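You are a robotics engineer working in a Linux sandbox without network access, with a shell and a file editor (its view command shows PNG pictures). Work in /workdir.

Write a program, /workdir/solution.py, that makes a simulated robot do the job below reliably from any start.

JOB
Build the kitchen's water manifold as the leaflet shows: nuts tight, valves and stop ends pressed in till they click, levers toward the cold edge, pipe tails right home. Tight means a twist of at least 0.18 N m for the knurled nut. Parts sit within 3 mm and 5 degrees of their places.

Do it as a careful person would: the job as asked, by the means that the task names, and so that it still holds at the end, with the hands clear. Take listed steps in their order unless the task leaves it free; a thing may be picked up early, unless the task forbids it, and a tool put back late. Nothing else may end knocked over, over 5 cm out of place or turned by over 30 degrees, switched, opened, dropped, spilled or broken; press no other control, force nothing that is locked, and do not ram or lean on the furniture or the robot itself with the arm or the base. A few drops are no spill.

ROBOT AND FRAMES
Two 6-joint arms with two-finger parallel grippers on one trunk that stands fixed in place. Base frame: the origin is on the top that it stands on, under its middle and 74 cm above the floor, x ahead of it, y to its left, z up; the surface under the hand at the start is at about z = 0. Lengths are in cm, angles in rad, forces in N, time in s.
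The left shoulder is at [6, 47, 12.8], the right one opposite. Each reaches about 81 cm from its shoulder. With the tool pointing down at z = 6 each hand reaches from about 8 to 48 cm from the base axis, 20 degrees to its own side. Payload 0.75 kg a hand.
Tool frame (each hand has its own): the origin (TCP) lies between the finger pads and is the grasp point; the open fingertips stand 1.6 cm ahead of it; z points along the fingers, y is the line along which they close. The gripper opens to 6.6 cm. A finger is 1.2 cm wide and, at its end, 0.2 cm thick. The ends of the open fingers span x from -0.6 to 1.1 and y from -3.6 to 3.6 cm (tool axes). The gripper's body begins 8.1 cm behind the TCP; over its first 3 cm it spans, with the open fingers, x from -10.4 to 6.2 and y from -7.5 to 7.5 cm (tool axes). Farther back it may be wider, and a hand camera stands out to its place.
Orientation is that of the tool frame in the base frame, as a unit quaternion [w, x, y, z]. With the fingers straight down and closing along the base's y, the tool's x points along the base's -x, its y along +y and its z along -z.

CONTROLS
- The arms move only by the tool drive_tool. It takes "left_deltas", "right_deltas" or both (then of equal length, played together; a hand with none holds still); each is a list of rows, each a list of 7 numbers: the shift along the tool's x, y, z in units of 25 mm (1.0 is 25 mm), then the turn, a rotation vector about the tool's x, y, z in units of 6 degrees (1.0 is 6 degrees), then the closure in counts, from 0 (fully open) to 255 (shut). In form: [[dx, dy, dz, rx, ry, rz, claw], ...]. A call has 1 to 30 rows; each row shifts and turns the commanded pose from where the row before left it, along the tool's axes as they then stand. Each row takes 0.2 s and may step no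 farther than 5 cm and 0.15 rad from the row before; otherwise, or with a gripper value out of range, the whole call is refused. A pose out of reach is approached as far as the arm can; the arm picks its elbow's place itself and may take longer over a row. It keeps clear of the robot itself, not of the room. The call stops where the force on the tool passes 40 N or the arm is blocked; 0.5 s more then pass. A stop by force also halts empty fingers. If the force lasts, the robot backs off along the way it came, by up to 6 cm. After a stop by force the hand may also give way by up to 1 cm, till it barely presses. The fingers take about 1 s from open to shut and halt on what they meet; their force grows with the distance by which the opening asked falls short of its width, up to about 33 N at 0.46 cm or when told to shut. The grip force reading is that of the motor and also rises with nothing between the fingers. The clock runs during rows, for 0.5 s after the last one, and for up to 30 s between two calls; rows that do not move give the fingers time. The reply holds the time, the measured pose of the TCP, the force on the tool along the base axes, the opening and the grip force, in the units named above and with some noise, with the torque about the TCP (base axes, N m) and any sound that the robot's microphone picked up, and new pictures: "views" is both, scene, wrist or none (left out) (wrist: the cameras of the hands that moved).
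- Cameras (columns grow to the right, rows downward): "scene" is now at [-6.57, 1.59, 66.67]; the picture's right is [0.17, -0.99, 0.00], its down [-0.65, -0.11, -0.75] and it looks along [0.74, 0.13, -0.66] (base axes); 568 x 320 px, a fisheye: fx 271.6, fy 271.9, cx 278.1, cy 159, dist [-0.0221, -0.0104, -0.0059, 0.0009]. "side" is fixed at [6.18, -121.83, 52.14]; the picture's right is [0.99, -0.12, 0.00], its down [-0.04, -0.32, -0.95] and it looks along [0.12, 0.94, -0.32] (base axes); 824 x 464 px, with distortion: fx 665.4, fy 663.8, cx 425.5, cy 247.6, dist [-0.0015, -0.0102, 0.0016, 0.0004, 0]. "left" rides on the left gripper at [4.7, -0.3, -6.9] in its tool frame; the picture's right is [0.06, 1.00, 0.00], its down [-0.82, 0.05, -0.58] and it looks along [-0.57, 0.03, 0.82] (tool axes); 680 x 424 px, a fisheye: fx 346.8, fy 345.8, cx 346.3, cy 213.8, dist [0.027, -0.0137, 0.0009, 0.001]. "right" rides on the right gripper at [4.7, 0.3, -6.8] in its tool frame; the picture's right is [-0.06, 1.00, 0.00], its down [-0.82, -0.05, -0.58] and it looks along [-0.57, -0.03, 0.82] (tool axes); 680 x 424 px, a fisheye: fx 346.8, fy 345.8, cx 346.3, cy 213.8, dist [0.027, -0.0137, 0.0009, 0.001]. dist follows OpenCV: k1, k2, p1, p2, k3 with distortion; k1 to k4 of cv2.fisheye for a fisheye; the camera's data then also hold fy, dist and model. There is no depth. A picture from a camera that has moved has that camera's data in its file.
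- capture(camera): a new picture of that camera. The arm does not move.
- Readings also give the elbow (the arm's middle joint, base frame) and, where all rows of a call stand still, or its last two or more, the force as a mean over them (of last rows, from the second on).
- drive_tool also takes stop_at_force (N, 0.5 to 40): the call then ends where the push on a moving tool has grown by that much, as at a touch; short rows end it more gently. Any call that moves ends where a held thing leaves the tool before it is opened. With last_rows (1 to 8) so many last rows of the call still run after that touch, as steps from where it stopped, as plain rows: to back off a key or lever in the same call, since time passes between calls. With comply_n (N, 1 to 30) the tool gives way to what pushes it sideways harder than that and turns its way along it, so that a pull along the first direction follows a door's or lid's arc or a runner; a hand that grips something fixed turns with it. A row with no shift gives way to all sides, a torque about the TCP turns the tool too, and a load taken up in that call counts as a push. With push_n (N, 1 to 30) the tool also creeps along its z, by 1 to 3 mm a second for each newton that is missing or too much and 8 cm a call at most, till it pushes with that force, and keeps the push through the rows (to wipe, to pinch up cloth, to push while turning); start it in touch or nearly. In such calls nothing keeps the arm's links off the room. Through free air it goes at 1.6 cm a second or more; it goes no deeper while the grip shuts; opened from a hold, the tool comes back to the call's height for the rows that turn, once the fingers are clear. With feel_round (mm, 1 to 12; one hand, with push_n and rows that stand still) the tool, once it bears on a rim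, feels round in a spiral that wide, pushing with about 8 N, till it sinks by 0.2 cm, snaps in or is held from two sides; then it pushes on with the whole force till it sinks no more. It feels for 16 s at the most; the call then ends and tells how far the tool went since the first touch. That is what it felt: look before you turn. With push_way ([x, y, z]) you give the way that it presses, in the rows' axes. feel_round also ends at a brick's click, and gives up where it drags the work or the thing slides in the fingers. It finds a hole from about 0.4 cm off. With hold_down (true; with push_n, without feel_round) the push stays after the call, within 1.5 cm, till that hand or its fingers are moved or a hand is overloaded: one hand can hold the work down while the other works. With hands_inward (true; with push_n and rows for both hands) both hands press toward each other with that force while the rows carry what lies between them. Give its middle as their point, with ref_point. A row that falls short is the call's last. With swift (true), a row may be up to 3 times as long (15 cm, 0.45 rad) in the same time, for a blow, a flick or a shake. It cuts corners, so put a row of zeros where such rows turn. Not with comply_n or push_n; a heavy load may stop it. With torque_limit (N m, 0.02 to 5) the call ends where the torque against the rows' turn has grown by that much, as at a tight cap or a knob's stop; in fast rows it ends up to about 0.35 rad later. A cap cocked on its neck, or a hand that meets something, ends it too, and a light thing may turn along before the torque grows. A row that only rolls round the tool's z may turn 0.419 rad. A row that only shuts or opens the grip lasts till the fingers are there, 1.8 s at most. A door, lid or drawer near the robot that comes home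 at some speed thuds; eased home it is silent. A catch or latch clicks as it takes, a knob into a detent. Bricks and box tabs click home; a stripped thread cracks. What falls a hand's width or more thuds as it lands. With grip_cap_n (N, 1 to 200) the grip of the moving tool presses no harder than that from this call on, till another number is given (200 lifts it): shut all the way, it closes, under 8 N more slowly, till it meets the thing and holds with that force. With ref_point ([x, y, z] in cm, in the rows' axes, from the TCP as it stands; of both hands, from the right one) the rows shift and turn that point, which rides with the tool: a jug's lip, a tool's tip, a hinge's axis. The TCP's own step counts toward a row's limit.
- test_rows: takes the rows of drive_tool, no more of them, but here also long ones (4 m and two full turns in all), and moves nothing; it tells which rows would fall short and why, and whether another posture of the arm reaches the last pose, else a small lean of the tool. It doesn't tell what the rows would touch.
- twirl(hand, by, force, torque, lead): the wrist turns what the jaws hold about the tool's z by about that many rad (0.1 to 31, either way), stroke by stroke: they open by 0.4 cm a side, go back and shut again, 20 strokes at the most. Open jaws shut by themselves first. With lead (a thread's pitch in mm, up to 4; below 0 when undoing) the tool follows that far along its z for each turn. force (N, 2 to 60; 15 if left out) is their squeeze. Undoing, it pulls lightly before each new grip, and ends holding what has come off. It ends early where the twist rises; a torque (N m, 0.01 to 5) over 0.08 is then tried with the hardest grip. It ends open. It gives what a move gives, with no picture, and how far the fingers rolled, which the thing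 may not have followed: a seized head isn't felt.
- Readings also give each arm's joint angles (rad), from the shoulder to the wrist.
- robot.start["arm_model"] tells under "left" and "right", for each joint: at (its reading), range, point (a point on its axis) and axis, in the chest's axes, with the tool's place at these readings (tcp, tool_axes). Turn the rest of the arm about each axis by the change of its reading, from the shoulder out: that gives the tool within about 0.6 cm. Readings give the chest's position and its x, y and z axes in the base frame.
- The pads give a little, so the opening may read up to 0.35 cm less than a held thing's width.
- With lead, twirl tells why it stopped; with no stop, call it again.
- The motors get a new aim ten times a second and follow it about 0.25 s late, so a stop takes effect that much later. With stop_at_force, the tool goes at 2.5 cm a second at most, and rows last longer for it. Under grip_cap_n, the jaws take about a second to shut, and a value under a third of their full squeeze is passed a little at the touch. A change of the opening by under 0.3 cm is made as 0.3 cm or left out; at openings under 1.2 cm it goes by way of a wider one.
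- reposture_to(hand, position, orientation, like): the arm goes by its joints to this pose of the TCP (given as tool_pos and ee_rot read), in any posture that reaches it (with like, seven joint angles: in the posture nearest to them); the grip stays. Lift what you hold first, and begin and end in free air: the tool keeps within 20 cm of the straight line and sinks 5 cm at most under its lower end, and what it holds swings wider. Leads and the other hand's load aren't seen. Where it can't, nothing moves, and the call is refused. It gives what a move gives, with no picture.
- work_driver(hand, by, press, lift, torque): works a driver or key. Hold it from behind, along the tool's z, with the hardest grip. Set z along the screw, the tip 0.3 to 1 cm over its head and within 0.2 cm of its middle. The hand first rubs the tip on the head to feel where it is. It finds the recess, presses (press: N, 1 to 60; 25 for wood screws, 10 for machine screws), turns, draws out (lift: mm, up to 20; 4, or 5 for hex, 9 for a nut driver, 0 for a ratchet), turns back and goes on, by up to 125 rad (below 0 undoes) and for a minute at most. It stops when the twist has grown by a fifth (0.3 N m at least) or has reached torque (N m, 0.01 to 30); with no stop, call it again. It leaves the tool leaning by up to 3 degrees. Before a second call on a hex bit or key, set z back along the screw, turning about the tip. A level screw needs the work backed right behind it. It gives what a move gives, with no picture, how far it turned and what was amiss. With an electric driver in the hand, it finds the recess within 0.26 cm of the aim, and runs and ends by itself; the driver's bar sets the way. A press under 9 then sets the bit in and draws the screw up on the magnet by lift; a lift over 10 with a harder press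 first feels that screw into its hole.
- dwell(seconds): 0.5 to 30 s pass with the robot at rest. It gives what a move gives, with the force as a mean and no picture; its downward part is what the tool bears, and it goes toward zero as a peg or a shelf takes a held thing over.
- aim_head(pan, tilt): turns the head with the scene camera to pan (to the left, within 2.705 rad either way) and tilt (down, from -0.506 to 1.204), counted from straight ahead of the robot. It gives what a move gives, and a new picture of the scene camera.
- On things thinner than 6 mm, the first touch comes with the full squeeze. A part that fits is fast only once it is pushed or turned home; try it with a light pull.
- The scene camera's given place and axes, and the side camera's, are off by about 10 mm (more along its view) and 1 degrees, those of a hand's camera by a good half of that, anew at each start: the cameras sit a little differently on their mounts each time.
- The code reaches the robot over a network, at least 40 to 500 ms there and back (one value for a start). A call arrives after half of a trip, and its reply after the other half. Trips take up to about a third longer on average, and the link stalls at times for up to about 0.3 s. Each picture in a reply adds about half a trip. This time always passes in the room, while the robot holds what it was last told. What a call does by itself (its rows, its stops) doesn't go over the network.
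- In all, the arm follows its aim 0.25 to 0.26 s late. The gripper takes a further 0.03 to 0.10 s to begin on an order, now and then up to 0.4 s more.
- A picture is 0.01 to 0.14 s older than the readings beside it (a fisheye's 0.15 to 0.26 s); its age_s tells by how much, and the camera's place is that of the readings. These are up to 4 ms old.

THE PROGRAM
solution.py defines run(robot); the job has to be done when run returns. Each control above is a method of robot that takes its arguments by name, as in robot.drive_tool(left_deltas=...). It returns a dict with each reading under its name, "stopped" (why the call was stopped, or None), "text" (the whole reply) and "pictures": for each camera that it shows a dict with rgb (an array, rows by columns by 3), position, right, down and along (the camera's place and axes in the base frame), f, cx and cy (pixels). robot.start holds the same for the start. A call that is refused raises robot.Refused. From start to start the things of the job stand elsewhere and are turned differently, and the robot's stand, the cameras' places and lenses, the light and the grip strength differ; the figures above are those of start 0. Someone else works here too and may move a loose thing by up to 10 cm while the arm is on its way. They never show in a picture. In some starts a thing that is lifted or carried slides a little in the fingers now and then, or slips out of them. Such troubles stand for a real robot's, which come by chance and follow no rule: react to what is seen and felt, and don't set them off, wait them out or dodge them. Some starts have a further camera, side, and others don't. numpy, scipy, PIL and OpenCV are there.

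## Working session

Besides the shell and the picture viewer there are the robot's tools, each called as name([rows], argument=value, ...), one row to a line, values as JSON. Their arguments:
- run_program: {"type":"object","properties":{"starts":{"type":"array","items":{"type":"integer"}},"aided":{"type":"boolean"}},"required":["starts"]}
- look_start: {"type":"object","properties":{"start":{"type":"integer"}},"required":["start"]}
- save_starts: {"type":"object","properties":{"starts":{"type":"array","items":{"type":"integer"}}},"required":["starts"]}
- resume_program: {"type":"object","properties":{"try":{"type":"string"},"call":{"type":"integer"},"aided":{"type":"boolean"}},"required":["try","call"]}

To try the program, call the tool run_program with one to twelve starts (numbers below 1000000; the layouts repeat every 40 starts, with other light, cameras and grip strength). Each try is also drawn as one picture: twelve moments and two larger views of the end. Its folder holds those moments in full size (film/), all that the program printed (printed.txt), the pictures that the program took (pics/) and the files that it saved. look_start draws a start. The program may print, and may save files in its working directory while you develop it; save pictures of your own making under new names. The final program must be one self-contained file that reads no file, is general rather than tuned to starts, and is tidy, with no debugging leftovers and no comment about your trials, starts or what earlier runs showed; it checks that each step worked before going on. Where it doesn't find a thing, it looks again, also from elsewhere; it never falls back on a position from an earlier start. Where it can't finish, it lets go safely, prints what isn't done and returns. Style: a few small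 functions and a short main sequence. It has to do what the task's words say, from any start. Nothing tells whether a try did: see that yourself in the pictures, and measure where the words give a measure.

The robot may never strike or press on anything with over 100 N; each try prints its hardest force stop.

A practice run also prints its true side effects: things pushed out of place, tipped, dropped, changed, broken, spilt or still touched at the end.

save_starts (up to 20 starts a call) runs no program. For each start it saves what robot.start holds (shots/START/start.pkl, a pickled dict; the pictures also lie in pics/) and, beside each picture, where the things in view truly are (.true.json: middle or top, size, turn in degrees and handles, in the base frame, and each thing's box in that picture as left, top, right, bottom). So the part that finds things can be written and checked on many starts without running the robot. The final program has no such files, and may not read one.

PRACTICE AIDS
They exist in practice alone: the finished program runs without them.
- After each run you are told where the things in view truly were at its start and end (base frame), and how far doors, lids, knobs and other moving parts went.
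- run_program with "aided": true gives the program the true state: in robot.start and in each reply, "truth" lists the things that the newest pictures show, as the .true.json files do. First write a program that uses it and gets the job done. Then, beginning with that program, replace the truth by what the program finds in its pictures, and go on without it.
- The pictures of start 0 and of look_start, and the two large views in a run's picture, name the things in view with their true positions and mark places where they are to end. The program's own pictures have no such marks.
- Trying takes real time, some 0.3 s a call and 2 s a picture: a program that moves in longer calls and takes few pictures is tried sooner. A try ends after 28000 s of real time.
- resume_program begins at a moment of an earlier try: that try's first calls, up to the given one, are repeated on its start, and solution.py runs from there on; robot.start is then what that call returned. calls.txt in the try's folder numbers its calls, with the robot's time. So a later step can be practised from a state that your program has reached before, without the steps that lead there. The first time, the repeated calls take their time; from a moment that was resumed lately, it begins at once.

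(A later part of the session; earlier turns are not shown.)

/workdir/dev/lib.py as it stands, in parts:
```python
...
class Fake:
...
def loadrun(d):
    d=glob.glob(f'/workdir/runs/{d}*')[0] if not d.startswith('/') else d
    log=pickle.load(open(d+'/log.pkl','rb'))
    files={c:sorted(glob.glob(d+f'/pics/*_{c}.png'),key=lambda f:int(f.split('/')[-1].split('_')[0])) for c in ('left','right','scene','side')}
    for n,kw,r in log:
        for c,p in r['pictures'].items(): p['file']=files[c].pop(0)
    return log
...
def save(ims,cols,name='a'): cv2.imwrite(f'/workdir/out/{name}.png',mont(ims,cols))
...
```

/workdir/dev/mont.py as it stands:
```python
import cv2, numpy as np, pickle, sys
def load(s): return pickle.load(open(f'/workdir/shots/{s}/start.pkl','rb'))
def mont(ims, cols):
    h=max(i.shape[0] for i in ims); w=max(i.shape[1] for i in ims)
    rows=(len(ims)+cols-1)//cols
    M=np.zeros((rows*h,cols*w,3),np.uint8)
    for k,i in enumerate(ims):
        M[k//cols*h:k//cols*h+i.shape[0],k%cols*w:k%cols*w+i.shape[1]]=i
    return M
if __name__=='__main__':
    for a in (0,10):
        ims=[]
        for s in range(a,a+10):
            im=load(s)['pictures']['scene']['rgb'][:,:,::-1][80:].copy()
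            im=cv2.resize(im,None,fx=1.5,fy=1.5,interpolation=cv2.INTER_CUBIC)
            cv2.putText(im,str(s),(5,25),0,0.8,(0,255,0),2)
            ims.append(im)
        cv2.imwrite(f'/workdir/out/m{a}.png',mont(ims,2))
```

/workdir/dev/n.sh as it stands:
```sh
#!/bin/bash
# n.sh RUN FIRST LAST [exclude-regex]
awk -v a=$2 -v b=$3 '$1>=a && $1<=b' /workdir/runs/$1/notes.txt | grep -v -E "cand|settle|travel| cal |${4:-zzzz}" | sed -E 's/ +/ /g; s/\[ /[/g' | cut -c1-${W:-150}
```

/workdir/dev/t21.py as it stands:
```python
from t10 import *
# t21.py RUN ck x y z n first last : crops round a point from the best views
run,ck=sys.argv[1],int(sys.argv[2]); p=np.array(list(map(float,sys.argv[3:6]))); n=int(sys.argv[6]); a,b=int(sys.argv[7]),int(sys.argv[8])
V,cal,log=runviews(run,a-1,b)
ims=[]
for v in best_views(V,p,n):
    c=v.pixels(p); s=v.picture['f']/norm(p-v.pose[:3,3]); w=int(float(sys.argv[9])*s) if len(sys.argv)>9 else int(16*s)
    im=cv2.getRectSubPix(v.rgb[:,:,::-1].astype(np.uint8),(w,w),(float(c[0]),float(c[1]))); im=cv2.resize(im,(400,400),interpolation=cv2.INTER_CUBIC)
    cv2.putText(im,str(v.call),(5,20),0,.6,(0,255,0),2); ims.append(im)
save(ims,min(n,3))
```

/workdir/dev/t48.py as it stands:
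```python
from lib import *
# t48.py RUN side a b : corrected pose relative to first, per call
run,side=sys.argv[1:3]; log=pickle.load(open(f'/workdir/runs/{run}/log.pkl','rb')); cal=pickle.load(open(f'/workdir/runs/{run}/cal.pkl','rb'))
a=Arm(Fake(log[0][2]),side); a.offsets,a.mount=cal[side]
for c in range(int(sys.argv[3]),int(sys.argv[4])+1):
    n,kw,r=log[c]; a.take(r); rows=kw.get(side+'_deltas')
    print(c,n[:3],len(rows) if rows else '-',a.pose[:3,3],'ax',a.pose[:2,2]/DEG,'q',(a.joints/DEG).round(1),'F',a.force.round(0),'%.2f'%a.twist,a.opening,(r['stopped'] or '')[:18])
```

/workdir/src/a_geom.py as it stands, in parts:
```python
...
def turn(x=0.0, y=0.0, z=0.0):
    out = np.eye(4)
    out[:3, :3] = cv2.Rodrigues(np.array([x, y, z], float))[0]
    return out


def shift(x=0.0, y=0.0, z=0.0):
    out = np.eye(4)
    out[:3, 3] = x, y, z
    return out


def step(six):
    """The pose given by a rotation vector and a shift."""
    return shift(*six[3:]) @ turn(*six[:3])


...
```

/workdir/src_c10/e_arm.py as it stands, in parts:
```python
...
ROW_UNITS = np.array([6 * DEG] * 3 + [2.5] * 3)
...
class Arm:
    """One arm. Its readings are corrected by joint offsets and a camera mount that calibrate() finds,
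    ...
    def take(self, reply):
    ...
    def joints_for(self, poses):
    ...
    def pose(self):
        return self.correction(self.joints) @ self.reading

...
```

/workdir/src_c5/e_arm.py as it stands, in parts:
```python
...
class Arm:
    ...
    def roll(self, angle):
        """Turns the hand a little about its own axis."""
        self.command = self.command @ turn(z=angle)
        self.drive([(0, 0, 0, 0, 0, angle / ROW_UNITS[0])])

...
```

```bash
cd /workdir && cat > dev/t51.py <<'EOF'
from lib import *
R=[]
for k,d in enumerate(sorted(glob.glob('/workdir/runs/03[01]_*'))):
    log=pickle.load(open(d+'/log.pkl','rb')); arms={s:Arm(Fake(log[0][2]),s) for s in ('left','right')}
    tag={}
    for l in open(d+'/notes.txt'):
        w=l.split()
        if len(w)>1 and w[0].isdigit(): tag.setdefault(int(w[0]),set()).add(w[1])
    bad=set()
    for c,t in tag.items():
        if t&{'lower','poke','pull','gripped'}: bad|={c-1,c,c+1,c+2}
        if t&{'flank','stroke','twists'}: bad|=set(range(c-14,c+14))
    cmd={}
    for c in range(1,len(log)):
        n,kw,r=log[c]
        if n=='capture' or log[c-1][0]=='capture': continue
        if n=='reposture_to':
            s=kw['hand']; w,x,y,z=kw['orientation']; cmd[s]=shift(*kw['position'])@turn(*Rotation.from_quat([x,y,z,w]).as_rotvec()); kind=0
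        elif n=='drive_tool':
            s='left' if 'left_deltas' in kw else 'right'; rows=np.array(kw[s+'_deltas']); kind=len(rows)
            if s not in cmd: continue
            for row in rows: cmd[s]=cmd[s]@step(np.roll(row[:6],3)*ROW_UNITS)
        else: continue
        if r['stopped']: cmd.pop(s); continue
        a=arms[s]; qc=a.joints_for(cmd[s]); a.take(log[c-1][2]); q0=a.joints; a.take(r); q=a.joints
        if c not in bad: R.append([k,a.sign,kind,*qc,*q0,*q,*a.sag(q),a.opening])
    del log
R=np.array(R); np.save('/workdir/out/rep.npy',R); print(R.shape)
EOF
export OMP_NUM_THREADS=1; timeout 500 python3 dev/t51.py; cat > dev/t52.py <<'EOF'
import numpy as np
np.set_printoptions(precision=2,suppress=True,linewidth=200)
R=np.load('/workdir/out/rep.npy'); D=np.pi/180
qc,q0,q,sag=R[:,3:9]/D,R[:,9:15]/D,R[:,15:21]/D,R[:,21:27]/D
lag=qc+sag-q; mv=q-q0; kind=R[:,2]
for name,sel in ('rep',kind==0),('short dri',(kind>0)&(kind<8)):
  print(name)
  for j in 1,2:
    print('joint',j+1)
    edges=[-1,.5,1,1.3,1.6,1.85,2.3] if j==1 else [0,.45,.5,.6]
    for a,b in zip(edges,edges[1:]):
        m=sel&(sag[:,j]>=a)&(sag[:,j]<=b); s=''
        for sg in 1,-1:
            k=m&(sg*mv[:,j]>.25)&(abs(mv[:,j])<6); s+='  dir%+d n=%4d lag %s'%(sg,k.sum(),np.percentile(lag[k,j],[10,50,90]) if k.any() else '')
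        k=m&(abs(mv[:,j])<.1); print('  sag %.2f..%.2f'%(a,b),s,' stuck',k.sum(),np.percentile(lag[k,j],[2,10,90,98]))
for run in range(24):
  s=''
  for sign in 1,-1:
    m=(R[:,0]==run)&(R[:,1]==sign)&(kind<8)&(sag[:,1]>1.3)
    for sg in 1,-1:
        k=m&(sg*mv[:,1]>.25)&(abs(mv[:,1])<6); s+='  %+d n=%3d %.2f'%(sg,k.sum(),np.median(lag[k,1]) if k.any() else 0)
  print(run,s)
EOF
python3 dev/t52.py
```

```text
(14691, 28)
rep
joint 2
  sag -1.00..0.50   dir+1 n=  42 lag [0.32 0.53 0.75]  dir-1 n=  65 lag [-1.15 -0.94 -0.79]  stuck 588 [-1.13 -1.02  0.44  0.6 ]
  sag 0.50..1.00   dir+1 n= 133 lag [0.65 0.88 1.38]  dir-1 n= 183 lag [-1.15 -0.98 -0.8 ]  stuck 840 [-1.01 -0.54  0.74  0.91]
  sag 1.00..1.30   dir+1 n= 138 lag [1.   1.19 1.48]  dir-1 n= 157 lag [-1.15 -0.98 -0.82]  stuck 166 [-1.5  -1.1   1.1   1.29]
  sag 1.30..1.60   dir+1 n= 133 lag [1.12 1.41 1.71]  dir-1 n=  81 lag [-1.61 -0.97 -0.83]  stuck 231 [-1.79 -1.2   1.23  1.54]
  sag 1.60..1.85   dir+1 n= 144 lag [1.16 1.5  1.77]  dir-1 n=  75 lag [-1.73 -1.05 -0.77]  stuck 341 [-1.92 -1.48  1.47  1.73]
  sag 1.85..2.30   dir+1 n= 275 lag [1.27 1.55 1.96]  dir-1 n= 173 lag [-1.34 -0.98  1.55]  stuck 508 [-1.78 -1.11  1.81  2.01]
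joint 3
  sag 0.00..0.45   dir+1 n= 317 lag [0.4  0.6  0.89]  dir-1 n= 492 lag [-0.55 -0.34 -0.15]  stuck 13 [-1.46 -0.77  0.3   0.41]
  sag 0.45..0.50   dir+1 n= 594 lag [0.33 0.67 1.05]  dir-1 n= 937 lag [-0.67 -0.36 -0.03]  stuck 1379 [-0.62 -0.34  0.53  0.66]
  sag 0.50..0.60   dir+1 n= 300 lag [0.2  0.67 1.05]  dir-1 n= 390 lag [-0.68 -0.29  0.11]  stuck 194 [-1.02 -0.7   0.51  1.07]
short dri
joint 2
  sag -1.00..0.50   dir+1 n=  28 lag [0.41 0.6  0.95]  dir-1 n=   8 lag [-1.1  -0.85 -0.22]  stuck 67 [-1.15 -0.93  0.5   0.65]
  sag 0.50..1.00   dir+1 n= 256 lag [0.46 0.82 1.13]  dir-1 n=  95 lag [-1.22 -0.97 -0.71]  stuck 642 [-0.99 -0.22  0.63  0.92]
  sag 1.00..1.30   dir+1 n= 244 lag [0.88 1.08 1.3 ]  dir-1 n= 129 lag [-1.24 -0.95 -0.65]  stuck 125 [-1.09 -0.93  1.12  1.29]
  sag 1.30..1.60   dir+1 n= 255 lag [0.95 1.24 1.48]  dir-1 n= 212 lag [-1.22 -0.92 -0.55]  stuck 158 [-1.17 -0.93  1.31  1.64]
  sag 1.60..1.85   dir+1 n= 176 lag [0.94 1.35 1.69]  dir-1 n= 316 lag [-1.34 -0.95 -0.38]  stuck 204 [-1.27 -0.97  1.46  1.68]
  sag 1.85..2.30   dir+1 n= 377 lag [0.77 1.53 2.18]  dir-1 n= 377 lag [-1.47 -0.94 -0.16]  stuck 236 [-1.13 -0.84  1.8   2.47]
joint 3
  sag 0.00..0.45   dir+1 n= 285 lag [0.25 0.54 0.79]  dir-1 n=  63 lag [-0.68 -0.39 -0.14]  stuck 65 [-0.56 -0.3   0.35  0.5 ]
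  sag 0.45..0.50   dir+1 n= 735 lag [-0.04  0.48  0.91]  dir-1 n= 676 lag [-0.89 -0.34  0.3 ]  stuck 838 [-0.8  -0.31  0.53  0.84]
  sag 0.50..0.60   dir+1 n= 315 lag [0.   0.56 1.08]  dir-1 n= 262 lag [-1.04 -0.39  0.24]  stuck 93 [-0.96 -0.46  0.81  1.21]
0   +1 n= 15 1.41  -1 n=  9 -0.91  +1 n=  0 0.00  -1 n=  0 0.00
1   +1 n= 28 1.41  -1 n= 17 -0.88  +1 n= 27 1.44  -1 n= 37 -1.10
2   +1 n= 28 1.22  -1 n= 32 -0.96  +1 n= 19 1.50  -1 n= 16 -1.14
3   +1 n= 17 1.36  -1 n=  5 -0.88  +1 n= 51 1.54  -1 n= 36 -0.96
4   +1 n= 35 1.29  -1 n= 25 -1.09  +1 n= 54 1.51  -1 n= 56 -1.09
5   +1 n= 27 1.29  -1 n= 20 -0.91  +1 n= 25 1.59  -1 n= 25 -0.94
6   +1 n= 40 1.38  -1 n= 22 -0.82  +1 n= 21 1.53  -1 n= 34 -1.10
7   +1 n= 27 1.43  -1 n= 15 -0.87  +1 n= 19 1.49  -1 n= 35 -0.97
8   +1 n= 28 1.41  -1 n= 21 -0.93  +1 n= 28 1.34  -1 n= 42 -0.91
9   +1 n= 23 1.19  -1 n= 18 -1.05  +1 n= 42 1.50  -1 n= 43 -0.91
10   +1 n= 21 1.29  -1 n= 18 -0.93  +1 n= 64 1.36  -1 n= 49 -0.85
11   +1 n= 17 1.35  -1 n= 18 -1.03  +1 n= 31 1.48  -1 n= 39 -0.84
12   +1 n= 20 1.42  -1 n= 13 -1.08  +1 n= 26 1.60  -1 n= 37 -1.07
13   +1 n= 25 1.35  -1 n= 19 -1.04  +1 n= 17 1.47  -1 n= 26 -1.10
14   +1 n= 27 1.45  -1 n= 18 -1.01  +1 n= 58 1.64  -1 n= 50 -0.89
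15   +1 n= 29 1.40  -1 n= 19 -0.99  +1 n= 49 1.56  -1 n= 57 -0.92
16   +1 n= 26 1.32  -1 n= 24 -0.96  +1 n= 39 1.62  -1 n= 34 -0.88
17   +1 n= 28 1.33  -1 n= 26 -0.90  +1 n= 55 1.37  -1 n= 43 -0.91
18   +1 n= 25 1.33  -1 n= 15 -0.96  +1 n= 25 1.40  -1 n= 36 -0.99
19   +1 n= 40 1.36  -1 n= 19 -0.92  +1 n= 31 1.57  -1 n= 41 -0.71
20   +1 n= 23 1.41  -1 n= 13 -1.09  +1 n=  5 1.17  -1 n=  3 -0.69
21   +1 n= 10 1.30  -1 n= 15 -0.93  +1 n= 25 1.66  -1 n= 20 -0.94
22   +1 n= 32 1.41  -1 n= 20 -1.12  +1 n= 47 1.52  -1 n= 40 -1.03
23   +1 n= 10 1.27  -1 n= 12 -0.98  +1 n=  1 0.74  -1 n=  2 -0.88
```

```bash
cd /workdir && cat > dev/t53.py <<'EOF'
from lib import *
# hook excursions in settle
R=[]
for k,d in enumerate(sorted(glob.glob('/workdir/runs/'+sys.argv[1]+'*'))):
    log=pickle.load(open(d+'/log.pkl','rb')); arms={s:Arm(Fake(log[0][2]),s) for s in ('left','right')}
    L=[l.split() for l in open(d+'/notes.txt') if l[0].isdigit() and l.split()[1] in('settle','lower','gripped','flank','stroke')]
    for i,w in enumerate(L[:-1]):
        c=int(w[0])
        if w[1]=='settle' and all(log[c+j][0]=='reposture_to' for j in (1,2,3)) and L[i+1][1]!='lower' or 0:
            nxt=next((x[1] for x in L[i:] if x[1]!='settle'),'')
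            a=arms[log[c+1][1]['hand']]; P=[];F=[]
            for j in 1,3: a.take(log[c+j][2]); P.append(a.pose[:3,3]); F.append(a.force[2])
            R.append((nxt,norm((P[1]-a.shoulder)[:2]),P[0][2]-P[1][2],norm((P[0]-P[1])[:2]),F[0]))
for kind in 'lower','gripped','flank':
    A=np.array([r[1:] for r in R if r[0]==kind])
    for a,b in (0,35),(35,45),(45,52),(52,56),(56,70):
        m=(A[:,0]>=a)&(A[:,0]<b)
        if m.any(): print(kind,a,b,m.sum(),'dz',np.percentile(A[m,1],[10,50,90]),'dxy',np.percentile(A[m,2],[10,50,90]),'Fz',np.percentile(A[m,3],[10,50,90,98]))
EOF
export OMP_NUM_THREADS=1; timeout 500 python3 dev/t53.py 031
```

```text
lower 0 35 7 dz [-1.05 -0.81 -0.72] dxy [0.21 0.31 0.41] Fz [ 7.94 12.2  17.78 18.12]
lower 35 45 67 dz [-1.08 -0.83 -0.59] dxy [0.24 0.43 0.88] Fz [ 2.36 10.4  16.48 18.24]
lower 45 52 125 dz [-1.02 -0.69 -0.39] dxy [0.21 0.5  1.07] Fz [ 0.7   7.6  17.16 19.26]
lower 52 56 49 dz [-1.04 -0.64 -0.12] dxy [0.31 0.55 1.21] Fz [-0.64  3.7  15.52 18.41]
lower 56 70 163 dz [-0.9  -0.31  0.25] dxy [0.31 0.58 1.37] Fz [ 0.3   3.7   9.1  17.05]
gripped 0 35 49 dz [-1.22 -1.07 -0.94] dxy [0.48 0.83 0.95] Fz [4.18 5.   6.1  6.62]
gripped 35 45 53 dz [-1.29 -1.12 -0.99] dxy [0.4  0.9  1.13] Fz [3.44 4.6  5.96 6.5 ]
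gripped 45 52 22 dz [-1.19 -0.93  0.1 ] dxy [0.32 0.53 1.14] Fz [-3.09  4.25 10.23 13.02]
gripped 52 56 21 dz [-1.22 -0.85 -0.05] dxy [0.22 0.59 1.26] Fz [ 1.9  3.6  7.2 13.2]
gripped 56 70 37 dz [-1.13 -0.21  0.77] dxy [0.44 0.63 1.23] Fz [-0.54  2.2   3.98  4.7 ]
flank 0 35 5 dz [-0.99 -0.6  -0.54] dxy [0.24 0.3  0.62] Fz [10.68 20.6  21.12 21.18]
flank 35 45 67 dz [-1.13 -0.51 -0.3 ] dxy [0.18 0.41 0.69] Fz [ 4.02 18.3  24.18 28.82]
flank 45 52 43 dz [-0.94 -0.62 -0.43] dxy [0.16 0.33 0.74] Fz [ 6.88 16.   17.48 17.64]
flank 52 56 56 dz [-0.88 -0.66 -0.48] dxy [0.2 0.4 0.8] Fz [10.65 15.6  19.2  20.04]
flank 56 70 107 dz [-1.15 -0.58 -0.05] dxy [0.17 0.48 0.7 ] Fz [-0.7   3.   18.6  21.12]
```

```bash
cd /workdir; for x in "168 311 323" "179 222 231"; do set -- $x; awk -v a=$2 -v b=$3 '$1>=a && $1<=b' runs/031_start$1/notes.txt | grep -v -E "cand|travel|locate|RESULT|checkp" | sed -E 's/ +/ /g; s/\[ /[/g' | cut -c1-130; done; grep -E "plan stop|spot stop|MISHAP|RESULT stop" runs/031_start169/notes.txt | sed -E 's/ +/ /g; s/\[ /[/g' | cut -c1-130;  grep -B1 "missed the stop" runs/031_start169/notes.txt | grep gripped| sed -E 's/ +/ /g; s/\[ /[/g' | cut -c1-130
```

```text
311 plan nut 0.06 left lean 0.56 [26.52 -2.66 4.56] False
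314 spot nut 0.71 51 [0.9 0.11 1.5 0. 0.06 0.01]
316 settle [0.09 0.08 0.15] [0.1 0.27 -0.12 0.09 0.11 -0.12] [0. 0. 0. 0. 0. 0.]
319 settle [0.02 -0.07 0.11] [-0.07 -0.02 0.23 0.09 -0.18 -0.12] [0.06 0. 0. 0.05 0. -0.07]
322 gripped 0.0 [0.12 -0.24 -0.3 -0.16 0. -0.24] [-0.53 -0.73 -0.47 -0.28 0.72 -0.28]
323 MISHAP the fingers missed the nut
222 plan nut 0.18 left lean 5.57 [39.95 0.18 4.56] False
225 spot nut 0.8 50 [0.11 0.06 -3.51 -0.1 0.01 0.01]
227 settle [-0. 0.09 0.18] [0.13 0.1 0.11 -0.1 -0.44 0.01] [0. 0. 0. 0. 0. 0.]
230 gripped 0.0 [-0.04 0.2 -0.12 -0.05 0.04 0.03] [0.18 0.14 0.24 0.05 0.02 0.26]
231 MISHAP the fingers missed the nut
412 MISHAP the left arm does not get to its place
420 MISHAP the nut has slid in the fingers
965 plan stop end 2.78 right lean 0.0 [20.6 -11.7 1.2] False
971 spot stop end 0.89 40 [0.08 -0.23 0.52 -0.04 -0.11 0. ]
992 plan stop end 0.95 left lean 15.56 [20.15 16.47 4.27] False
997 spot stop end 0.89 40 [-0.54 0.21 -2.9 0.07 0.18 -0.08]
1050 RESULT stop end 7.2 4.0 0.82 40 [0.05 0.02 0.05 0. -0. 0.04]
1050 plan stop end 3.3 right lean 24.01 [27.78 14. 4.15] False
1056 spot stop end 0.89 42 [-0.29 -0.28 0.27 0.09 -0.12 -0.09]
1056 plan stop end 9.01 right lean True True False
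1059 spot stop end 0.89 39 [0.17 0.08 0.76 -0.02 -0.05 0.01]
1070 plan stop end 0.07 left lean 0.44 [27.78 14. 4.15] False
1076 spot stop end 0.85 36 [59.77 169.04 4.42 -0.2 0.12 -0.04]
1076 plan stop end 3.57 right lean 73.77 [22. 0. 22.] True
1082 spot stop end 0.88 35 [-1.14 -0.25 3.1 0.1 0.02 -0.05]
1093 MISHAP the fingers missed the stop end
1137 plan stop end 3.39 right lean 73.77 [22. 0. 22.] True
1141 spot stop end 0.88 35 [-0.07 0.39 -0.76 0.03 0.01 0.02]
1152 MISHAP the fingers missed the stop end
1198 plan stop end 3.8 right lean 84.08 [22. 0. 22.] True
1202 spot stop end 0.88 35 [0.01 0.7 2.37 0.01 0.04 0.01]
1213 MISHAP the fingers missed the stop end
1256 plan stop end 4.02 right lean 73.77 [22. 0. 22.] True
1259 spot stop end 0.88 35 [0.51 0.55 -15.91 -0.06 -0.08 0.04]
1270 MISHAP the fingers missed the stop end
1313 plan stop end 4.29 right lean 79.51 [22. 0. 22.] True
1317 spot stop end 0.8 40 [0.56 -1.52 -0.43 -0.11 -0.18 0.08]
1329 MISHAP the fingers missed the stop end
1372 plan stop end 4.05 right lean 28.33 [22. 0. 22.] True
1375 spot stop end 0.89 39 [-27.17 -87.72 23.55 -0.5 0.34 0.08]
1375 plan stop end 0.16 left lean 0.44 [27.78 14. 4.15] False
1380 spot stop end 0.88 38 [0.02 0.25 0.58 0.03 -0.05 0.04]
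1415 RESULT stop end 7.2 -4.0 0.74 33 [-0.18 0.02 -0.12 -0.01 -0.01 0.09]
1092 gripped 0.0 [0.09 -0.66 -0.24 -0.18 -0.17 0.54] [0.09 -0.66 -0.24 -0.15 -0.18 0.45]
1151 gripped 2.18 [0.1 -0.2 0.24 -0.08 0.04 0.29] [0.26 -0.21 0.4 -0.09 0.07 0.32]
1212 gripped 2.18 [0.02 0.02 0.21 0. 0.05 0.01] [0.05 -0.09 0.21 -0.04 0.1 0.16]
1269 gripped 2.21 [0.29 -0.01 0.41 -0.16 -0.06 0.33] [0.29 -0.17 0.41 -0.17 -0.07 0.42]
1328 gripped 2.21 [0.06 0.32 0. -0.12 -0.03 0.02] [-0.03 0.18 -0. -0.13 -0.03 0.06]
```

```bash
cd /workdir && export OMP_NUM_THREADS=1; cat > dev/t6.py <<'EOF'
from lib import *
# t6.py RUN:call[,call] ... : wrist pictures (centre crop)
ims=[]
for arg in sys.argv[1:]:
    run,cs=arg.split(':'); log=loadrun(run)
    for c in map(int,cs.split(',')):
        for s,p in log[c][2]['pictures'].items():
            im=cv2.imread(p['file'])[40:400,130:560].copy(); cv2.putText(im,f'{run[-3:]} {c} {s}',(5,20),0,.6,(0,255,0),2); ims.append(im)
save(ims,3)
EOF
timeout 100 python3 dev/t6.py 031_start168:314 031_start179:225 031_start169:1141,1076;  awk -v a=1137 -v b=1152 '$1>=a && $1<=b' runs/031_start169/notes.txt | grep -v -E "cand|travel|locate|RESULT|checkp" | sed -E 's/ +/ /g; s/\[ /[/g' | cut -c1-130; grep -A8 "^323 MIS" runs/031_start168/notes.txt | grep -v travel | head -3;  grep "^366 .*cand nut" runs/031_start168/notes.txt; grep "cand nut" runs/031_start168/notes.txt | head -6; grep "cand nut" runs/031_start179/notes.txt | head -12; timeout 100 python3 dev/t48.py 031_start179 left 227 231;  timeout 100 python3 dev/t48.py 031_start168 left 319 323
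```

```text
1137 SURVEY missing {}
1137 plan stop end 3.39 right lean 73.77 [22. 0. 22.] True
1141 spot stop end 0.88 35 [-0.07 0.39 -0.76 0.03 0.01 0.02]
1143 settle [0.08 -0.08 0.79] [0.01 1.56 -1.53 0.15 0.96 -0.01] [0. 0. 0. 0. 0. 0.]
1146 settle [-0.05 0.04 -0.73] [-0.1 -0.45 -0.44 -0.14 0.61 0.16] [0.01 1.56 0. 0.09 0. -0. ]
1149 settle [0.04 -0.03 -0.17] [0.13 -0.45 0.47 -0.02 -0.25 0.11] [-0.05 1.1 -0.27 0.01 0.37 0.09]
1151 gripped 2.18 [0.1 -0.2 0.24 -0.08 0.04 0.29] [0.26 -0.21 0.4 -0.09 0.07 0.32]
1152 MISHAP the fingers missed the stop end
323 MISHAP the fingers missed the nut
323 checkpoint 5 t=698 cpu=94
366    cand nut 1.01 63 [37.85 17.11  0.81] 1.0
366    cand nut 0.71 65 [37.86 17.11  1.13] -1.0
366    cand nut 0.59 59 [37.9  17.5   1.25] -0.01
65    cand nut 1.03 80 [39.08 43.    1.37] 1.0
65    cand nut 0.95 73 [37.99 25.03  0.82] 1.0
65    cand nut 0.84 80 [39.07 42.98  1.86] -1.0
65    cand nut 0.77 76 [37.99 25.    1.22] -1.0
65    cand nut 0.55 66 [38.7  43.04  1.65] -0.01
65    cand nut 0.54 63 [37.75 24.99  1.4 ] 0.01
67    cand nut 1.04 74 [39.77 26.72  1.72] 1.0
67    cand nut 1.03 64 [44.71 33.16  1.71] 1.0
67    cand nut 0.78 77 [39.78 26.72  2.23] -1.0
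67    cand nut 0.68 64 [44.81 33.08  1.99] -1.0
67    cand nut 0.68 57 [44.57 33.54  2.15] -0.02
67    cand nut 0.53 72 [40.02 26.71  1.97] 0.03
274    cand nut 1.03 63 [44.64 33.2   1.72] 1.0
274    cand nut 1.03 63 [44.6  33.24  1.79] 1.0
274    cand nut 1.02 84 [34.09 34.91  1.65] 1.0
274    cand nut 0.86 86 [34.09 34.92  2.08] -1.0
274    cand nut 0.67 59 [44.53 33.54  2.11] -0.02
274    cand nut 0.61 66 [33.76 34.94  1.99] -0.03
227 dri 6 [39.85 26.71  5.61] ax [-0.54 -0.02] q [ 31.4  15.1 104.5   0.8  60.6  -2.8] F [ 2. -1.  5.] 0.02 3.35 
228 dri 5 [39.94 26.65  3.1 ] ax [-0.52  0.07] q [ 31.4  17.7 106.    0.8  56.5  -2.8] F [1. 1. 4.] 0.04 3.35 
229 dri 1 [39.91 26.62  2.89] ax [-0.59  0.22] q [ 31.5  17.9 106.1   0.8  56.2  -2.8] F [ 2. -1.  4.] 0.04 3.35 
230 dri 2 [39.82 26.66  2.67] ax [-0.67 -0.  ] q [ 31.5  18.  106.5   0.8  55.7  -3.2] F [ 2. -2.  4.] -0.01 0.0 
231 dri 2 [39.82 26.73  2.64] ax [-0.6   0.22] q [ 31.5  18.  106.6   0.6  55.7  -3.1] F [ 0. -0.  0.] 0.03 3.4 
319 rep - [38.11 24.74  4.63] ax [0.18 3.14] q [ 36.5  15.8 105.1  -2.4  57.6   4.4] F [-1. -1. -6.] 0.05 3.43 
320 dri 5 [38.29 24.8   2.28] ax [0.13 3.02] q [ 36.3  18.3 106.5  -2.4  53.6   4.5] F [ 0. -1. 11.] 0.10 3.39 
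321 dri 1 [38.29 24.8   2.26] ax [0.2  2.88] q [ 36.3  18.2 106.7  -2.4  53.4   4.5] F [-1. -1. 19.] 0.10 3.39 
322 dri 2 [38.81 25.3   2.33] ax [0.97 3.11] q [ 35.5  18.1 106.7  -3.1  53.    4.4] F [ 2.  2. 14.] 0.01 0.0 
323 dri 2 [38.31 24.54  2.3 ] ax [0.7  2.51] q [ 36.5  18.1 106.7  -2.4  52.8   4.9] F [-1. -3. 14.] 0.02 3.36 
```

View /workdir/out/a.png

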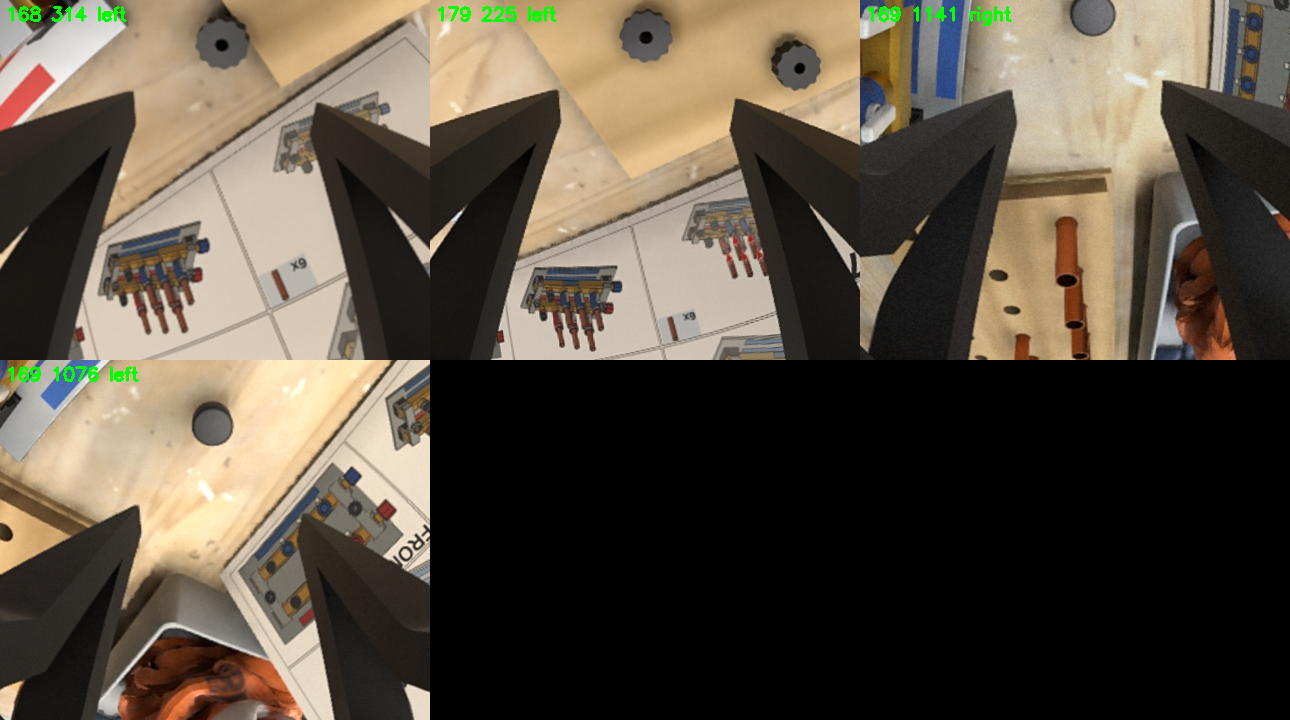

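```bash
cd /workdir && export OMP_NUM_THREADS=1; awk -v a=1050 -v b=1093 '$1>=a && $1<=b' runs/031_start169/notes.txt | grep -v -E "cand|locate|RESULT|checkp" | sed -E 's/ +/ /g; s/\[ /[/g' | cut -c1-130; grep -E "^1137 .*cand stop" runs/031_start169/notes.txt;  timeout 100 python3 dev/t48.py 031_start169 right 1064 1070;  timeout 100 python3 dev/t48.py 031_start169 right 1149 1152; p=$(grep -E "^1137 .*cand stop" runs/031_start169/notes.txt | head -1 | sed -E 's/.*\[(.*)\].*/\1/'); timeout 100 python3 dev/t21.py 031_start169 1137 $p 6 1076 1141 7
```

```text
1050 plan stop end 3.3 right lean 24.01 [27.78 14. 4.15] False
1051 travel left [34. 52. 27.] 0 15.0
1054 travel right [26.79 -19.94 13.12] 0 31.0
1056 spot stop end 0.89 42 [-0.29 -0.28 0.27 0.09 -0.12 -0.09]
1056 replan [[0.97]] [[inf]]
1056 plan stop end 9.01 right lean True True False
1058 travel right [27.04 -22.53 13.54] 0 28.0
1059 spot stop end 0.89 39 [0.17 0.08 0.76 -0.02 -0.05 0.01]
1061 settle [-0.01 -0.09 0.02] [0.08 0.25 -0.22 0.08 0.08 -0.14] [0. 0. 0. 0. 0. 0.]
1063 gripped 2.24 [0.01 -0.1 0.07 -0.09 -0.09 -0.11] [0.12 -0.05 0.07 -0.05 -0.08 -0.05]
1065 travel right [35.87 2.23 7.47] 2 30.0
1070 plan stop end 0.07 left lean 0.44 [27.78 14. 4.15] False
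1071 travel right [34. -52. 27.] 0 34.0
1075 travel left [36.19 1.71 14.04] 0 20.0
1076 spot stop end 0.85 36 [59.77 169.04 4.42 -0.2 0.12 -0.04]
1076 replan [[0.06]] [[inf]]
1076 plan stop end 3.57 right lean 73.77 [22. 0. 22.] True
1077 travel left [34. 52. 27.] 0 20.0
1080 travel right [35.11 0.97 14.27] 0 32.0
1082 spot stop end 0.88 35 [-1.14 -0.25 3.1 0.1 0.02 -0.05]
1084 settle [0.15 0.07 0.8 ] [0.07 -0.16 1.84 -0.04 -1.15 0.24] [0. 0. 0. 0. 0. 0.]
1087 settle [-0.15 -0.15 0.12] [-0.04 0.75 -1.25 -0.04 0.28 0.01] [0.04 -0.16 1.11 -0.02 0. 0.15]
1090 settle [-0.05 -0.06 0. ] [-0.04 0.07 -0.05 -0.04 -0.12 -0.27] [0.02 0.59 0.36 -0.04 0.17 0.15]
1092 gripped 0.0 [0.09 -0.66 -0.24 -0.18 -0.17 0.54] [0.09 -0.66 -0.24 -0.15 -0.18 0.45]
1093 MISHAP the fingers missed the stop end
1137    cand stop end 0.67 68 [36.08  2.52  2.8 ] -1.0
1137    cand stop end 0.59 64 [36.22  2.57  2.18] -1.0
1064 dri 5 [ 27.3  -22.36   7.17] ax [0.59 0.58] q [ 48.9   1.5 120.    0.9  58.9  -0.3] F [-1. -0. -7.] 0.04 2.24 
1065 rep - [ 27.34 -22.35   7.39] ax [0.76 0.78] q [ 48.9   1.2 120.    0.9  59.   -0.3] F [ 1.  1. -5.] 0.00 2.24 
1066 dri 30 [35.9   2.38  8.34] ax [0.84 2.89] q [  58.3   49.9   39.3    1.8   89.1 -125.8] F [2. 4. 5.] 0.01 2.21 
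1067 dri 6 [35.84  2.35  5.37] ax [0.83 2.89] q [  58.3   50.    44.8    1.8   83.5 -126. ] F [1. 2. 4.] -0.01 2.21 
1068 dri 2 [35.82  2.31  5.17] ax [0.72 2.66] q [  58.3   50.1   44.9    1.8   83.5 -126. ] F [10. 16.  1.] -0.03 2.21 
1069 dri 2 [35.82  2.31  5.2 ] ax [0.72 2.77] q [  58.3   50.1   44.9    1.8   83.5 -126. ] F [ 5.  9. -2.] 0.01 3.4 
1070 dri 6 [35.8   2.33 12.06] ax [1.27 3.37] q [  58.4   49.9   32.3    1.7   95.5 -125.7] F [-11. -20.  -6.] 0.02 3.4 
1149 rep - [36.03  2.22  7.14] ax [ 1.28 -0.7 ] q [ 58.8  53.9  34.   -0.4  93.3 146.7] F [-6. -8. -0.] -0.00 2.52 
1150 dri 5 [36.1   2.16  4.53] ax [ 1.27 -0.7 ] q [ 58.8  53.8  39.1  -0.4  88.2 147. ] F [3. 5. 4.] -0.01 2.52 
1151 dri 2 [36.12  2.15  4.5 ] ax [ 1.11 -0.7 ] q [ 58.7  53.8  39.1  -0.3  88.3 147.1] F [ -9. -14.  -0.] 0.07 2.18 
1152 dri 2 [36.09  2.15  4.32] ax [ 0.95 -0.87] q [ 58.7  54.   39.1  -0.2  88.3 147.1] F [-5. -7.  1.] -0.00 3.2 
```

View /workdir/out/a.png

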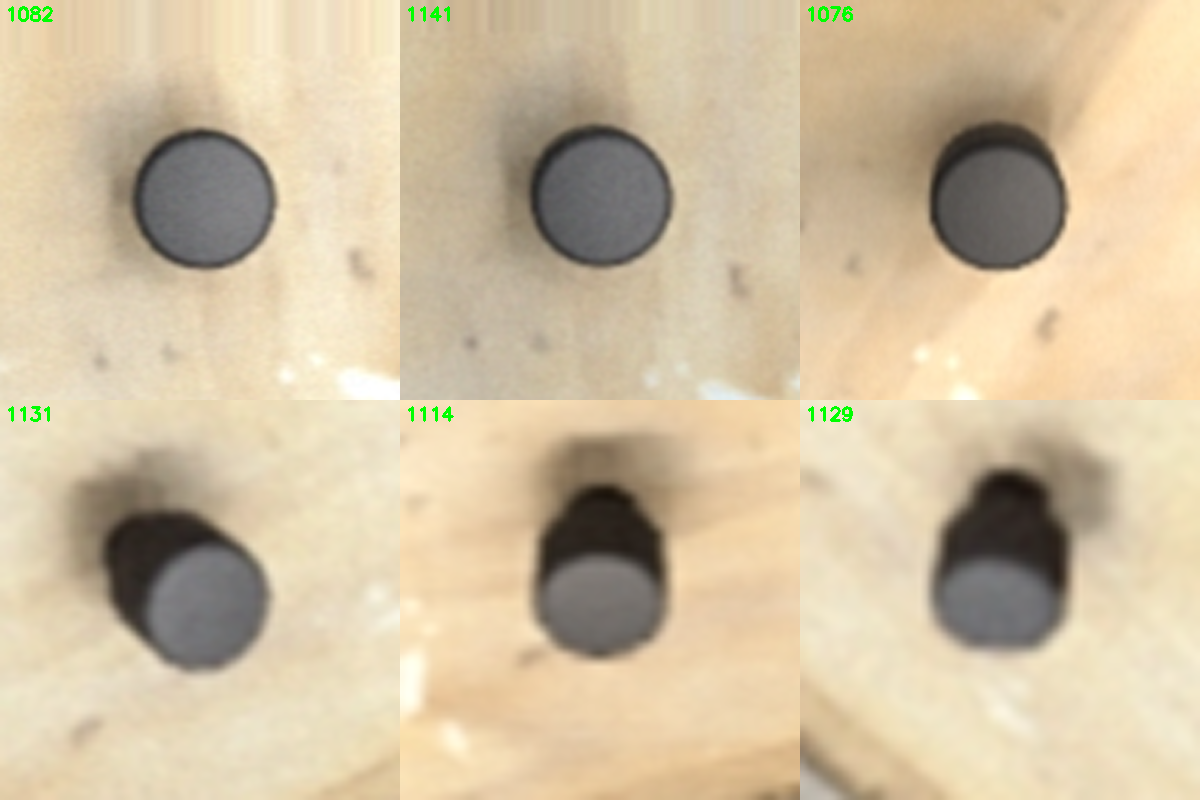

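```bash
cd /workdir && for s in 165 178 191 175 176 169; do echo == $s; grep -B3 -E "MISHAP" runs/031_start$s/notes.txt | grep -v -E "cand|checkp|^--" | sed -E 's/ +/ /g; s/\[ /[/g' | cut -c1-140 | head -14; done 2>&1 | head -70
```

```text
== 165
380 settle [-0.56 -0.03 -0.26] [-0.32 0.15 -0.66 -0.54 0.13 0.31] [0.01 -0.09 0.15 0.02 0.03 -0.17]
383 settle [-0.46 -0.11 -0.44] [-0.32 -0.26 -0.43 -0.31 0.19 -0.03] [-0.18 0.06 -0.25 -0.3 0.11 0.02]
386 settle [-0.39 -0.08 -0.35] [-0.32 -0.37 0.03 -0.14 -0.27 0.08] [-0.36 -0.2 -0.5 -0.49 0.22 -0. ]
389 MISHAP the left arm does not get to its place
709 poke 28.0 [-0.21 -0.2 0.26] [3.1 11.6 24. ] False held
710 poke 31.0 [-0.22 -0.2 0.24] [3.9 15.4 26.1] False held
711 STOP stopped in row 2 (right hand): the force on the tool passed its limit [22.34 8.81 9.87]
711 MISHAP the right arm met something
== 178
676 poke 22.0 [-0.26 -0.15 0.59] [-3.6 -14.3 12.6] False held
677 poke 25.0 [-0.28 -0.15 0.57] [1.7 6.1 24.3] False held
678 STOP stopped in row 2 (right hand): the force on the tool passed its limit [27.05 10.17 9.89]
678 MISHAP the right arm met something
== 191
1002 poke 25.0 [-0.05 -0.01 0.09] [-5.8 -7.9 14.8] False held
1003 poke 28.0 [-0.06 -0.01 0.09] [-2.5 -2.2 17.4] False held
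1004 STOP stopped in row 2 (right hand): the force on the tool passed its limit [36.33 6.13 7.52]
1004 MISHAP the right arm met something
== 175
535 travel left [32.02 13.7 15.78] 1 16.0
536 held 0.7 215 [0.1 -2.14 0.4 0.31 -0.01 0.85]
536 lever 0.56 -2.11
536 MISHAP the red valve has slid in the fingers
662 lever 0.62 0.58
662 locate plate 0.53 480 [-0.02 0.08 0.12 -0.09 -0.01 -0.02] [-0.07 -0.01]
662 mouth 0.68 20 [-0.09 -0.12 -0. ]
662 MISHAP the right arm does not reach its place
805 lower 0.0 [0.46 -0.47 0.05 0.08 0.05 2.21] [0.7 -0.4 4. ] 
806 lower 0.0 [0.58 -0.53 -0.05 0.01 0. 1.78] [1.3 -3.2 7.6] 
807 lower 0.0 [0.81 -0.56 -0.19 0.05 0.05 1.77] [-1.4 -4. 14.3] 
809 MISHAP the red valve does not go in
1001 lower 0.0 [0.19 0.19 -0.04 0. 0.05 1.74] [7.2 18. 8.6] 
1002 lower 8.0 [0.19 0.19 -0.04 0. 0.04 1.74] [-3.4 -8.5 8.7] 
== 176
113 gripped 2.56 [0.09 0.46 -0.55 0.19 -0.07 0.09] [0.09 0.46 -0.55 0.18 -0.08 0.13]
115 travel left [25.65 -2.95 8.84] 1 24.0
116 STOP stopped in row 6 (left hand): the held thing left the tool; the comman [31.43 28.02 11.94]
116 MISHAP the hot manifold slipped out of the fingers
517 settle [-0.02 0. -0.37] [0. -0.03 -0.56 -0.03 0.55 0.09] [-0.04 0.92 0.42 0.04 -0.21 0.08]
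520 settle [0.01 0.02 -0.15] [0. -0.03 -0.27 -0.03 0.26 -0.2 ] [-0.04 0.89 0.08 0.02 0.12 0.14]
523 settle [0.03 0. -0.06] [-0.11 -0.26 0.42 0.31 -0.25 0.09] [-0.04 0.86 -0.08 0. 0.28 0.02]
524 MISHAP the fingers do not come round the nut
893 lower 0.0 [0.12 0.26 0.26 -0.02 -0.02 1.8 ] [1. -5.6 15.1] 
896 held 0.71 264 [-0.43 18.01 1.81 -0.16 0.05 0.31]
896 lever 0.66 -0.28
896 MISHAP the blue valve has slid in the fingers
== 169
403 settle [-0.62 0.11 -0.39] [-0.41 -0.14 -0.42 -0.56 -0.01 0.07] [-0.01 0.19 0.01 -0.04 0.19 0.04]
406 settle [0.37 -0.06 0.17] [0.39 -0.14 0.67 0.13 -0.35 0.24] [-0.25 0.05 -0.24 -0.37 0.18 0.08]
409 settle [0.08 -0. 0.11] [-0.12 0.26 -0.14 0.53 0.16 -0.22] [-0.02 -0.09 0.16 -0.29 -0.03 0.23]
412 MISHAP the left arm does not get to its place
418 held 0.13 88 [-0.04 0.4 0.04 0.14 -0.01 0.14]
418 locate plate 0.76 558 [0.06 0. 0.03 0.02 0.03 -0.03] [0.02 0.03]
420 held 0.7 79 [-0.11 -0.21 -0.02 0.21 0.05 1.53]
420 MISHAP the nut has slid in the fingers
1087 settle [-0.15 -0.15 0.12] [-0.04 0.75 -1.25 -0.04 0.28 0.01] [0.04 -0.16 1.11 -0.02 0. 0.15]
1090 settle [-0.05 -0.06 0. ] [-0.04 0.07 -0.05 -0.04 -0.12 -0.27] [0.02 0.59 0.36 -0.04 0.17 0.15]
1092 gripped 0.0 [0.09 -0.66 -0.24 -0.18 -0.17 0.54] [0.09 -0.66 -0.24 -0.15 -0.18 0.45]
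1093 MISHAP the fingers missed the stop end
1146 settle [-0.05 0.04 -0.73] [-0.1 -0.45 -0.44 -0.14 0.61 0.16] [0.01 1.56 0. 0.09 0. -0. ]
1149 settle [0.04 -0.03 -0.17] [0.13 -0.45 0.47 -0.02 -0.25 0.11] [-0.05 1.1 -0.27 0.01 0.37 0.09]
```

```bash
cd /workdir && grep -E "RESULT|MISHAP|^[0-9]+ plan|SURVEY|STOP" runs/031_start183/notes.txt | sed -E 's/ +/ /g; s/\[ /[/g' | cut -c1-120 | awk '$1>400' | head -50; W=130 dev/n.sh 031_start175 760 809 "lever|locate"
```

```text
469 STOP stopped in row 6 (left hand): the torque grew by the amount asked; the [27.56 -3.76 6.67]
477 STOP stopped in row 2 (left hand): the torque grew by the amount asked; the [27.42 -3.94 6.86]
489 RESULT nut 10.8 0 0.66 48 [-0.14 0.27 -0.17 -0. -0.02 0.13]
489 plan red valve 1.07 left lean 16.23 [32.11 13.91 4.21] False
543 RESULT red valve -7.2 4.0 0.74 118 [1.01 -0.84 -1.54 -0.15 -0.15 0.58]
563 RESULT red valve -7.2 4.0 0.72 112 [-0.11 -1.72 -0.76 -0.16 -0.13 0.49]
584 RESULT red valve -7.2 4.0 0.71 107 [0.18 -1.66 0.11 -0.22 -0.14 0.31]
587 RESULT red valve -7.2 4.0 0.75 133 [0.08 -3.85 -0.78 0.03 -0.07 0.15]
587 plan blue valve 1.37 left lean 15.74 [24.07 14.22 4.23] False
622 RESULT blue valve -7.2 -4.0 0.71 127 [1.49 -0.3 -0.53 -0.11 -0.14 0.55]
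638 RESULT blue valve -7.2 -4.0 0.78 114 [0.19 1.31 -1.54 -0.13 -0.04 0.19]
641 RESULT blue valve -7.2 -4.0 0.73 132 [0.2 1.41 -1.99 -0.12 -0.06 0.23]
641 plan red valve 1.5 right lean 16.38 [31.87 9.07 4.17] False
688 RESULT red valve -2.4 4.0 0.74 114 [-0.27 -0.6 1.3 0.17 -0.27 0.5 ]
691 RESULT red valve -2.4 4.0 0.77 120 [-0.3 -0.31 1.76 0.05 -0.15 0.26]
691 plan blue valve 0.93 right lean 9.04 [23.9 9.34 4.06] False
728 RESULT blue valve -2.4 -4.0 0.77 110 [0.08 0.19 0.23 -0. -0.03 0.22]
731 RESULT blue valve -2.4 -4.0 0.72 122 [0.02 0.35 1.23 -0.01 -0.08 0.28]
731 plan red valve 0.45 right lean 9.01 [31.72 4.25 4.02] False
865 MISHAP the red valve does not go in
869 plan red valve 0.28 right lean 6.53 [31.79 4.27 3.97] False
925 MISHAP the red valve has slid in the fingers
929 plan red valve 2.85 right lean 0.36 [27. -11.45 1.2 ] False
948 plan red valve 1.18 right lean 8.8 [31.76 4.25 3.96] False
983 RESULT red valve 2.4 4.0 0.75 62 [0.02 -0.08 0.09 -0. -0.05 0.29]
986 RESULT red valve 2.4 4.0 0.74 120 [-0.28 -0.18 -0.57 0.03 -0.15 0.35]
986 plan blue valve 3.81 right lean 42.62 [22. 0. 22.] True
1015 MISHAP the fingers missed the blue valve
1022 plan blue valve 3.56 right lean 44.11 [22. 0. 22.] True
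1038 plan blue valve 0.3 left lean 5.79 [23.7 4.56 3.94] False
1040 MISHAP the blue valve has slid in the fingers
1044 plan blue valve 1.64 left lean 29.34 [23.7 4.56 3.94] False
1069 MISHAP the blue valve is not in its seat
1112 SURVEY missing {'blue valve': 1}
1112 MISHAP no blue valve is to be had
1154 SURVEY missing {'blue valve': 1}
1154 MISHAP no blue valve is to be had
1194 SURVEY missing {'blue valve': 1}
1194 MISHAP no blue valve is to be had
1234 SURVEY missing {'blue valve': 1}
1234 MISHAP no blue valve is to be had
1274 SURVEY missing {'blue valve': 1}
1274 MISHAP no blue valve is to be had
1314 SURVEY missing {'blue valve': 1}
1314 MISHAP no blue valve is to be had
764 lower 0.0 [0.18 -0.23 -0.24 -0.01 -0.09 1.92] [3.8 -8.1 0.9] 
765 lower 0.0 [0.12 -0.42 0.24 0.04 -0.08 1.6 ] [-0.4 -0.3 3.4] 
766 lower 0.0 [0.3 -0.25 0.25 -0.03 -0.04 1.45] [0.4 0.1 6.4] 
767 lower 0.0 [0.44 -0.32 0.24 -0.02 -0.05 1.39] [0.2 -0.6 7.6] 
768 lower 8.0 [0.44 -0.31 0.14 -0.01 -0.05 1.3 ] [2.2 -1.7 9.9] 
769 lower 12.0 [0.47 -0.45 0.35 -0.01 -0.04 1.29] [0.4 0.4 7.7] 
770 lower 16.0 [0.21 -0.3 0.53 -0.02 -0.05 1.08] [1.3 -2.6 7.9] 
771 lower 16.0 [0.21 -0.3 0.54 -0. -0.05 0.96] [0.5 -2. 12.9] 
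772 lower 16.0 [0.07 -0.24 0.67 -0. -0.07 0.92] [-2.1 4.1 9.3] 
773 lower 20.0 [-0.01 -0.38 0.52 -0.01 -0.04 0.9 ] [1.8 -1.9 15.7] 
776 held 0.68 244 [-0.13 1.49 -0.03 0.01 0.01 0.02]
776 mouth 0.73 21 [-0.02 -0.07 0. ]
778 lower 0.0 [0.29 -0.46 0.29 -0.04 0.02 2.02] [0.2 1.4 1.7] 
779 lower 0.0 [0.3 -0.58 0.27 0.02 0.01 1.72] [1.4 -1.6 3.3] 
780 lower 0.0 [0.47 -0.76 0.25 0.11 0.04 1.53] [1.6 -2.2 5.7] 
781 lower 0.0 [0.53 -0.98 0.22 0.19 0.02 1.44] [1.5 -2.3 6. ] 
782 lower 0.0 [0.65 -0.94 0.25 0.18 0.04 1.36] [0.6 -2. 7.7] 
783 lower 8.0 [0.52 -0.96 0.12 0.18 0.03 1.34] [-3. 5.4 4.4] 
784 lower 12.0 [0.55 -1.07 0.12 0.19 0.03 1.16] [2.7 -4. 7. ] 
785 lower 12.0 [0.55 -1.07 0.12 0.18 0.03 1.07] [2.1 -3.9 7.1] 
786 lower 16.0 [0.46 -1.14 0.36 0.19 0.04 0.95] [0.5 -0.8 7.9] 
787 lower 16.0 [0.32 -1.06 0.38 0.18 0.03 0.9 ] [-2.4 5.3 7.9] 
788 lower 20.0 [0.29 -0.94 0.29 0.18 0.03 0.86] [3.2 -2.7 13.2] 
791 held 0.67 246 [-0.17 -0.31 -0.23 -0.02 0.02 -0.02]
791 mouth 0.59 22 [-0. 0.02 0. ]
796 lower 0.0 [0. -0.63 0.34 0.08 -0.06 1.83] [1.7 -3.1 2.6] 
797 lower 0.0 [0.27 -0.75 0.09 0.13 -0.05 1.77] [0. -5. 14.9] 
800 held 0.68 246 [-0.1 3.41 -0.63 -0.03 0.01 0.01]
800 mouth 0.6 20 [0.01 0.02 0. ]
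805 lower 0.0 [0.46 -0.47 0.05 0.08 0.05 2.21] [0.7 -0.4 4. ] 
806 lower 0.0 [0.58 -0.53 -0.05 0.01 0. 1.78] [1.3 -3.2 7.6] 
807 lower 0.0 [0.81 -0.56 -0.19 0.05 0.05 1.77] [-1.4 -4. 14.3] 
809 MISHAP the red valve does not go in
809 checkpoint 8 t=1578 cpu=189
```

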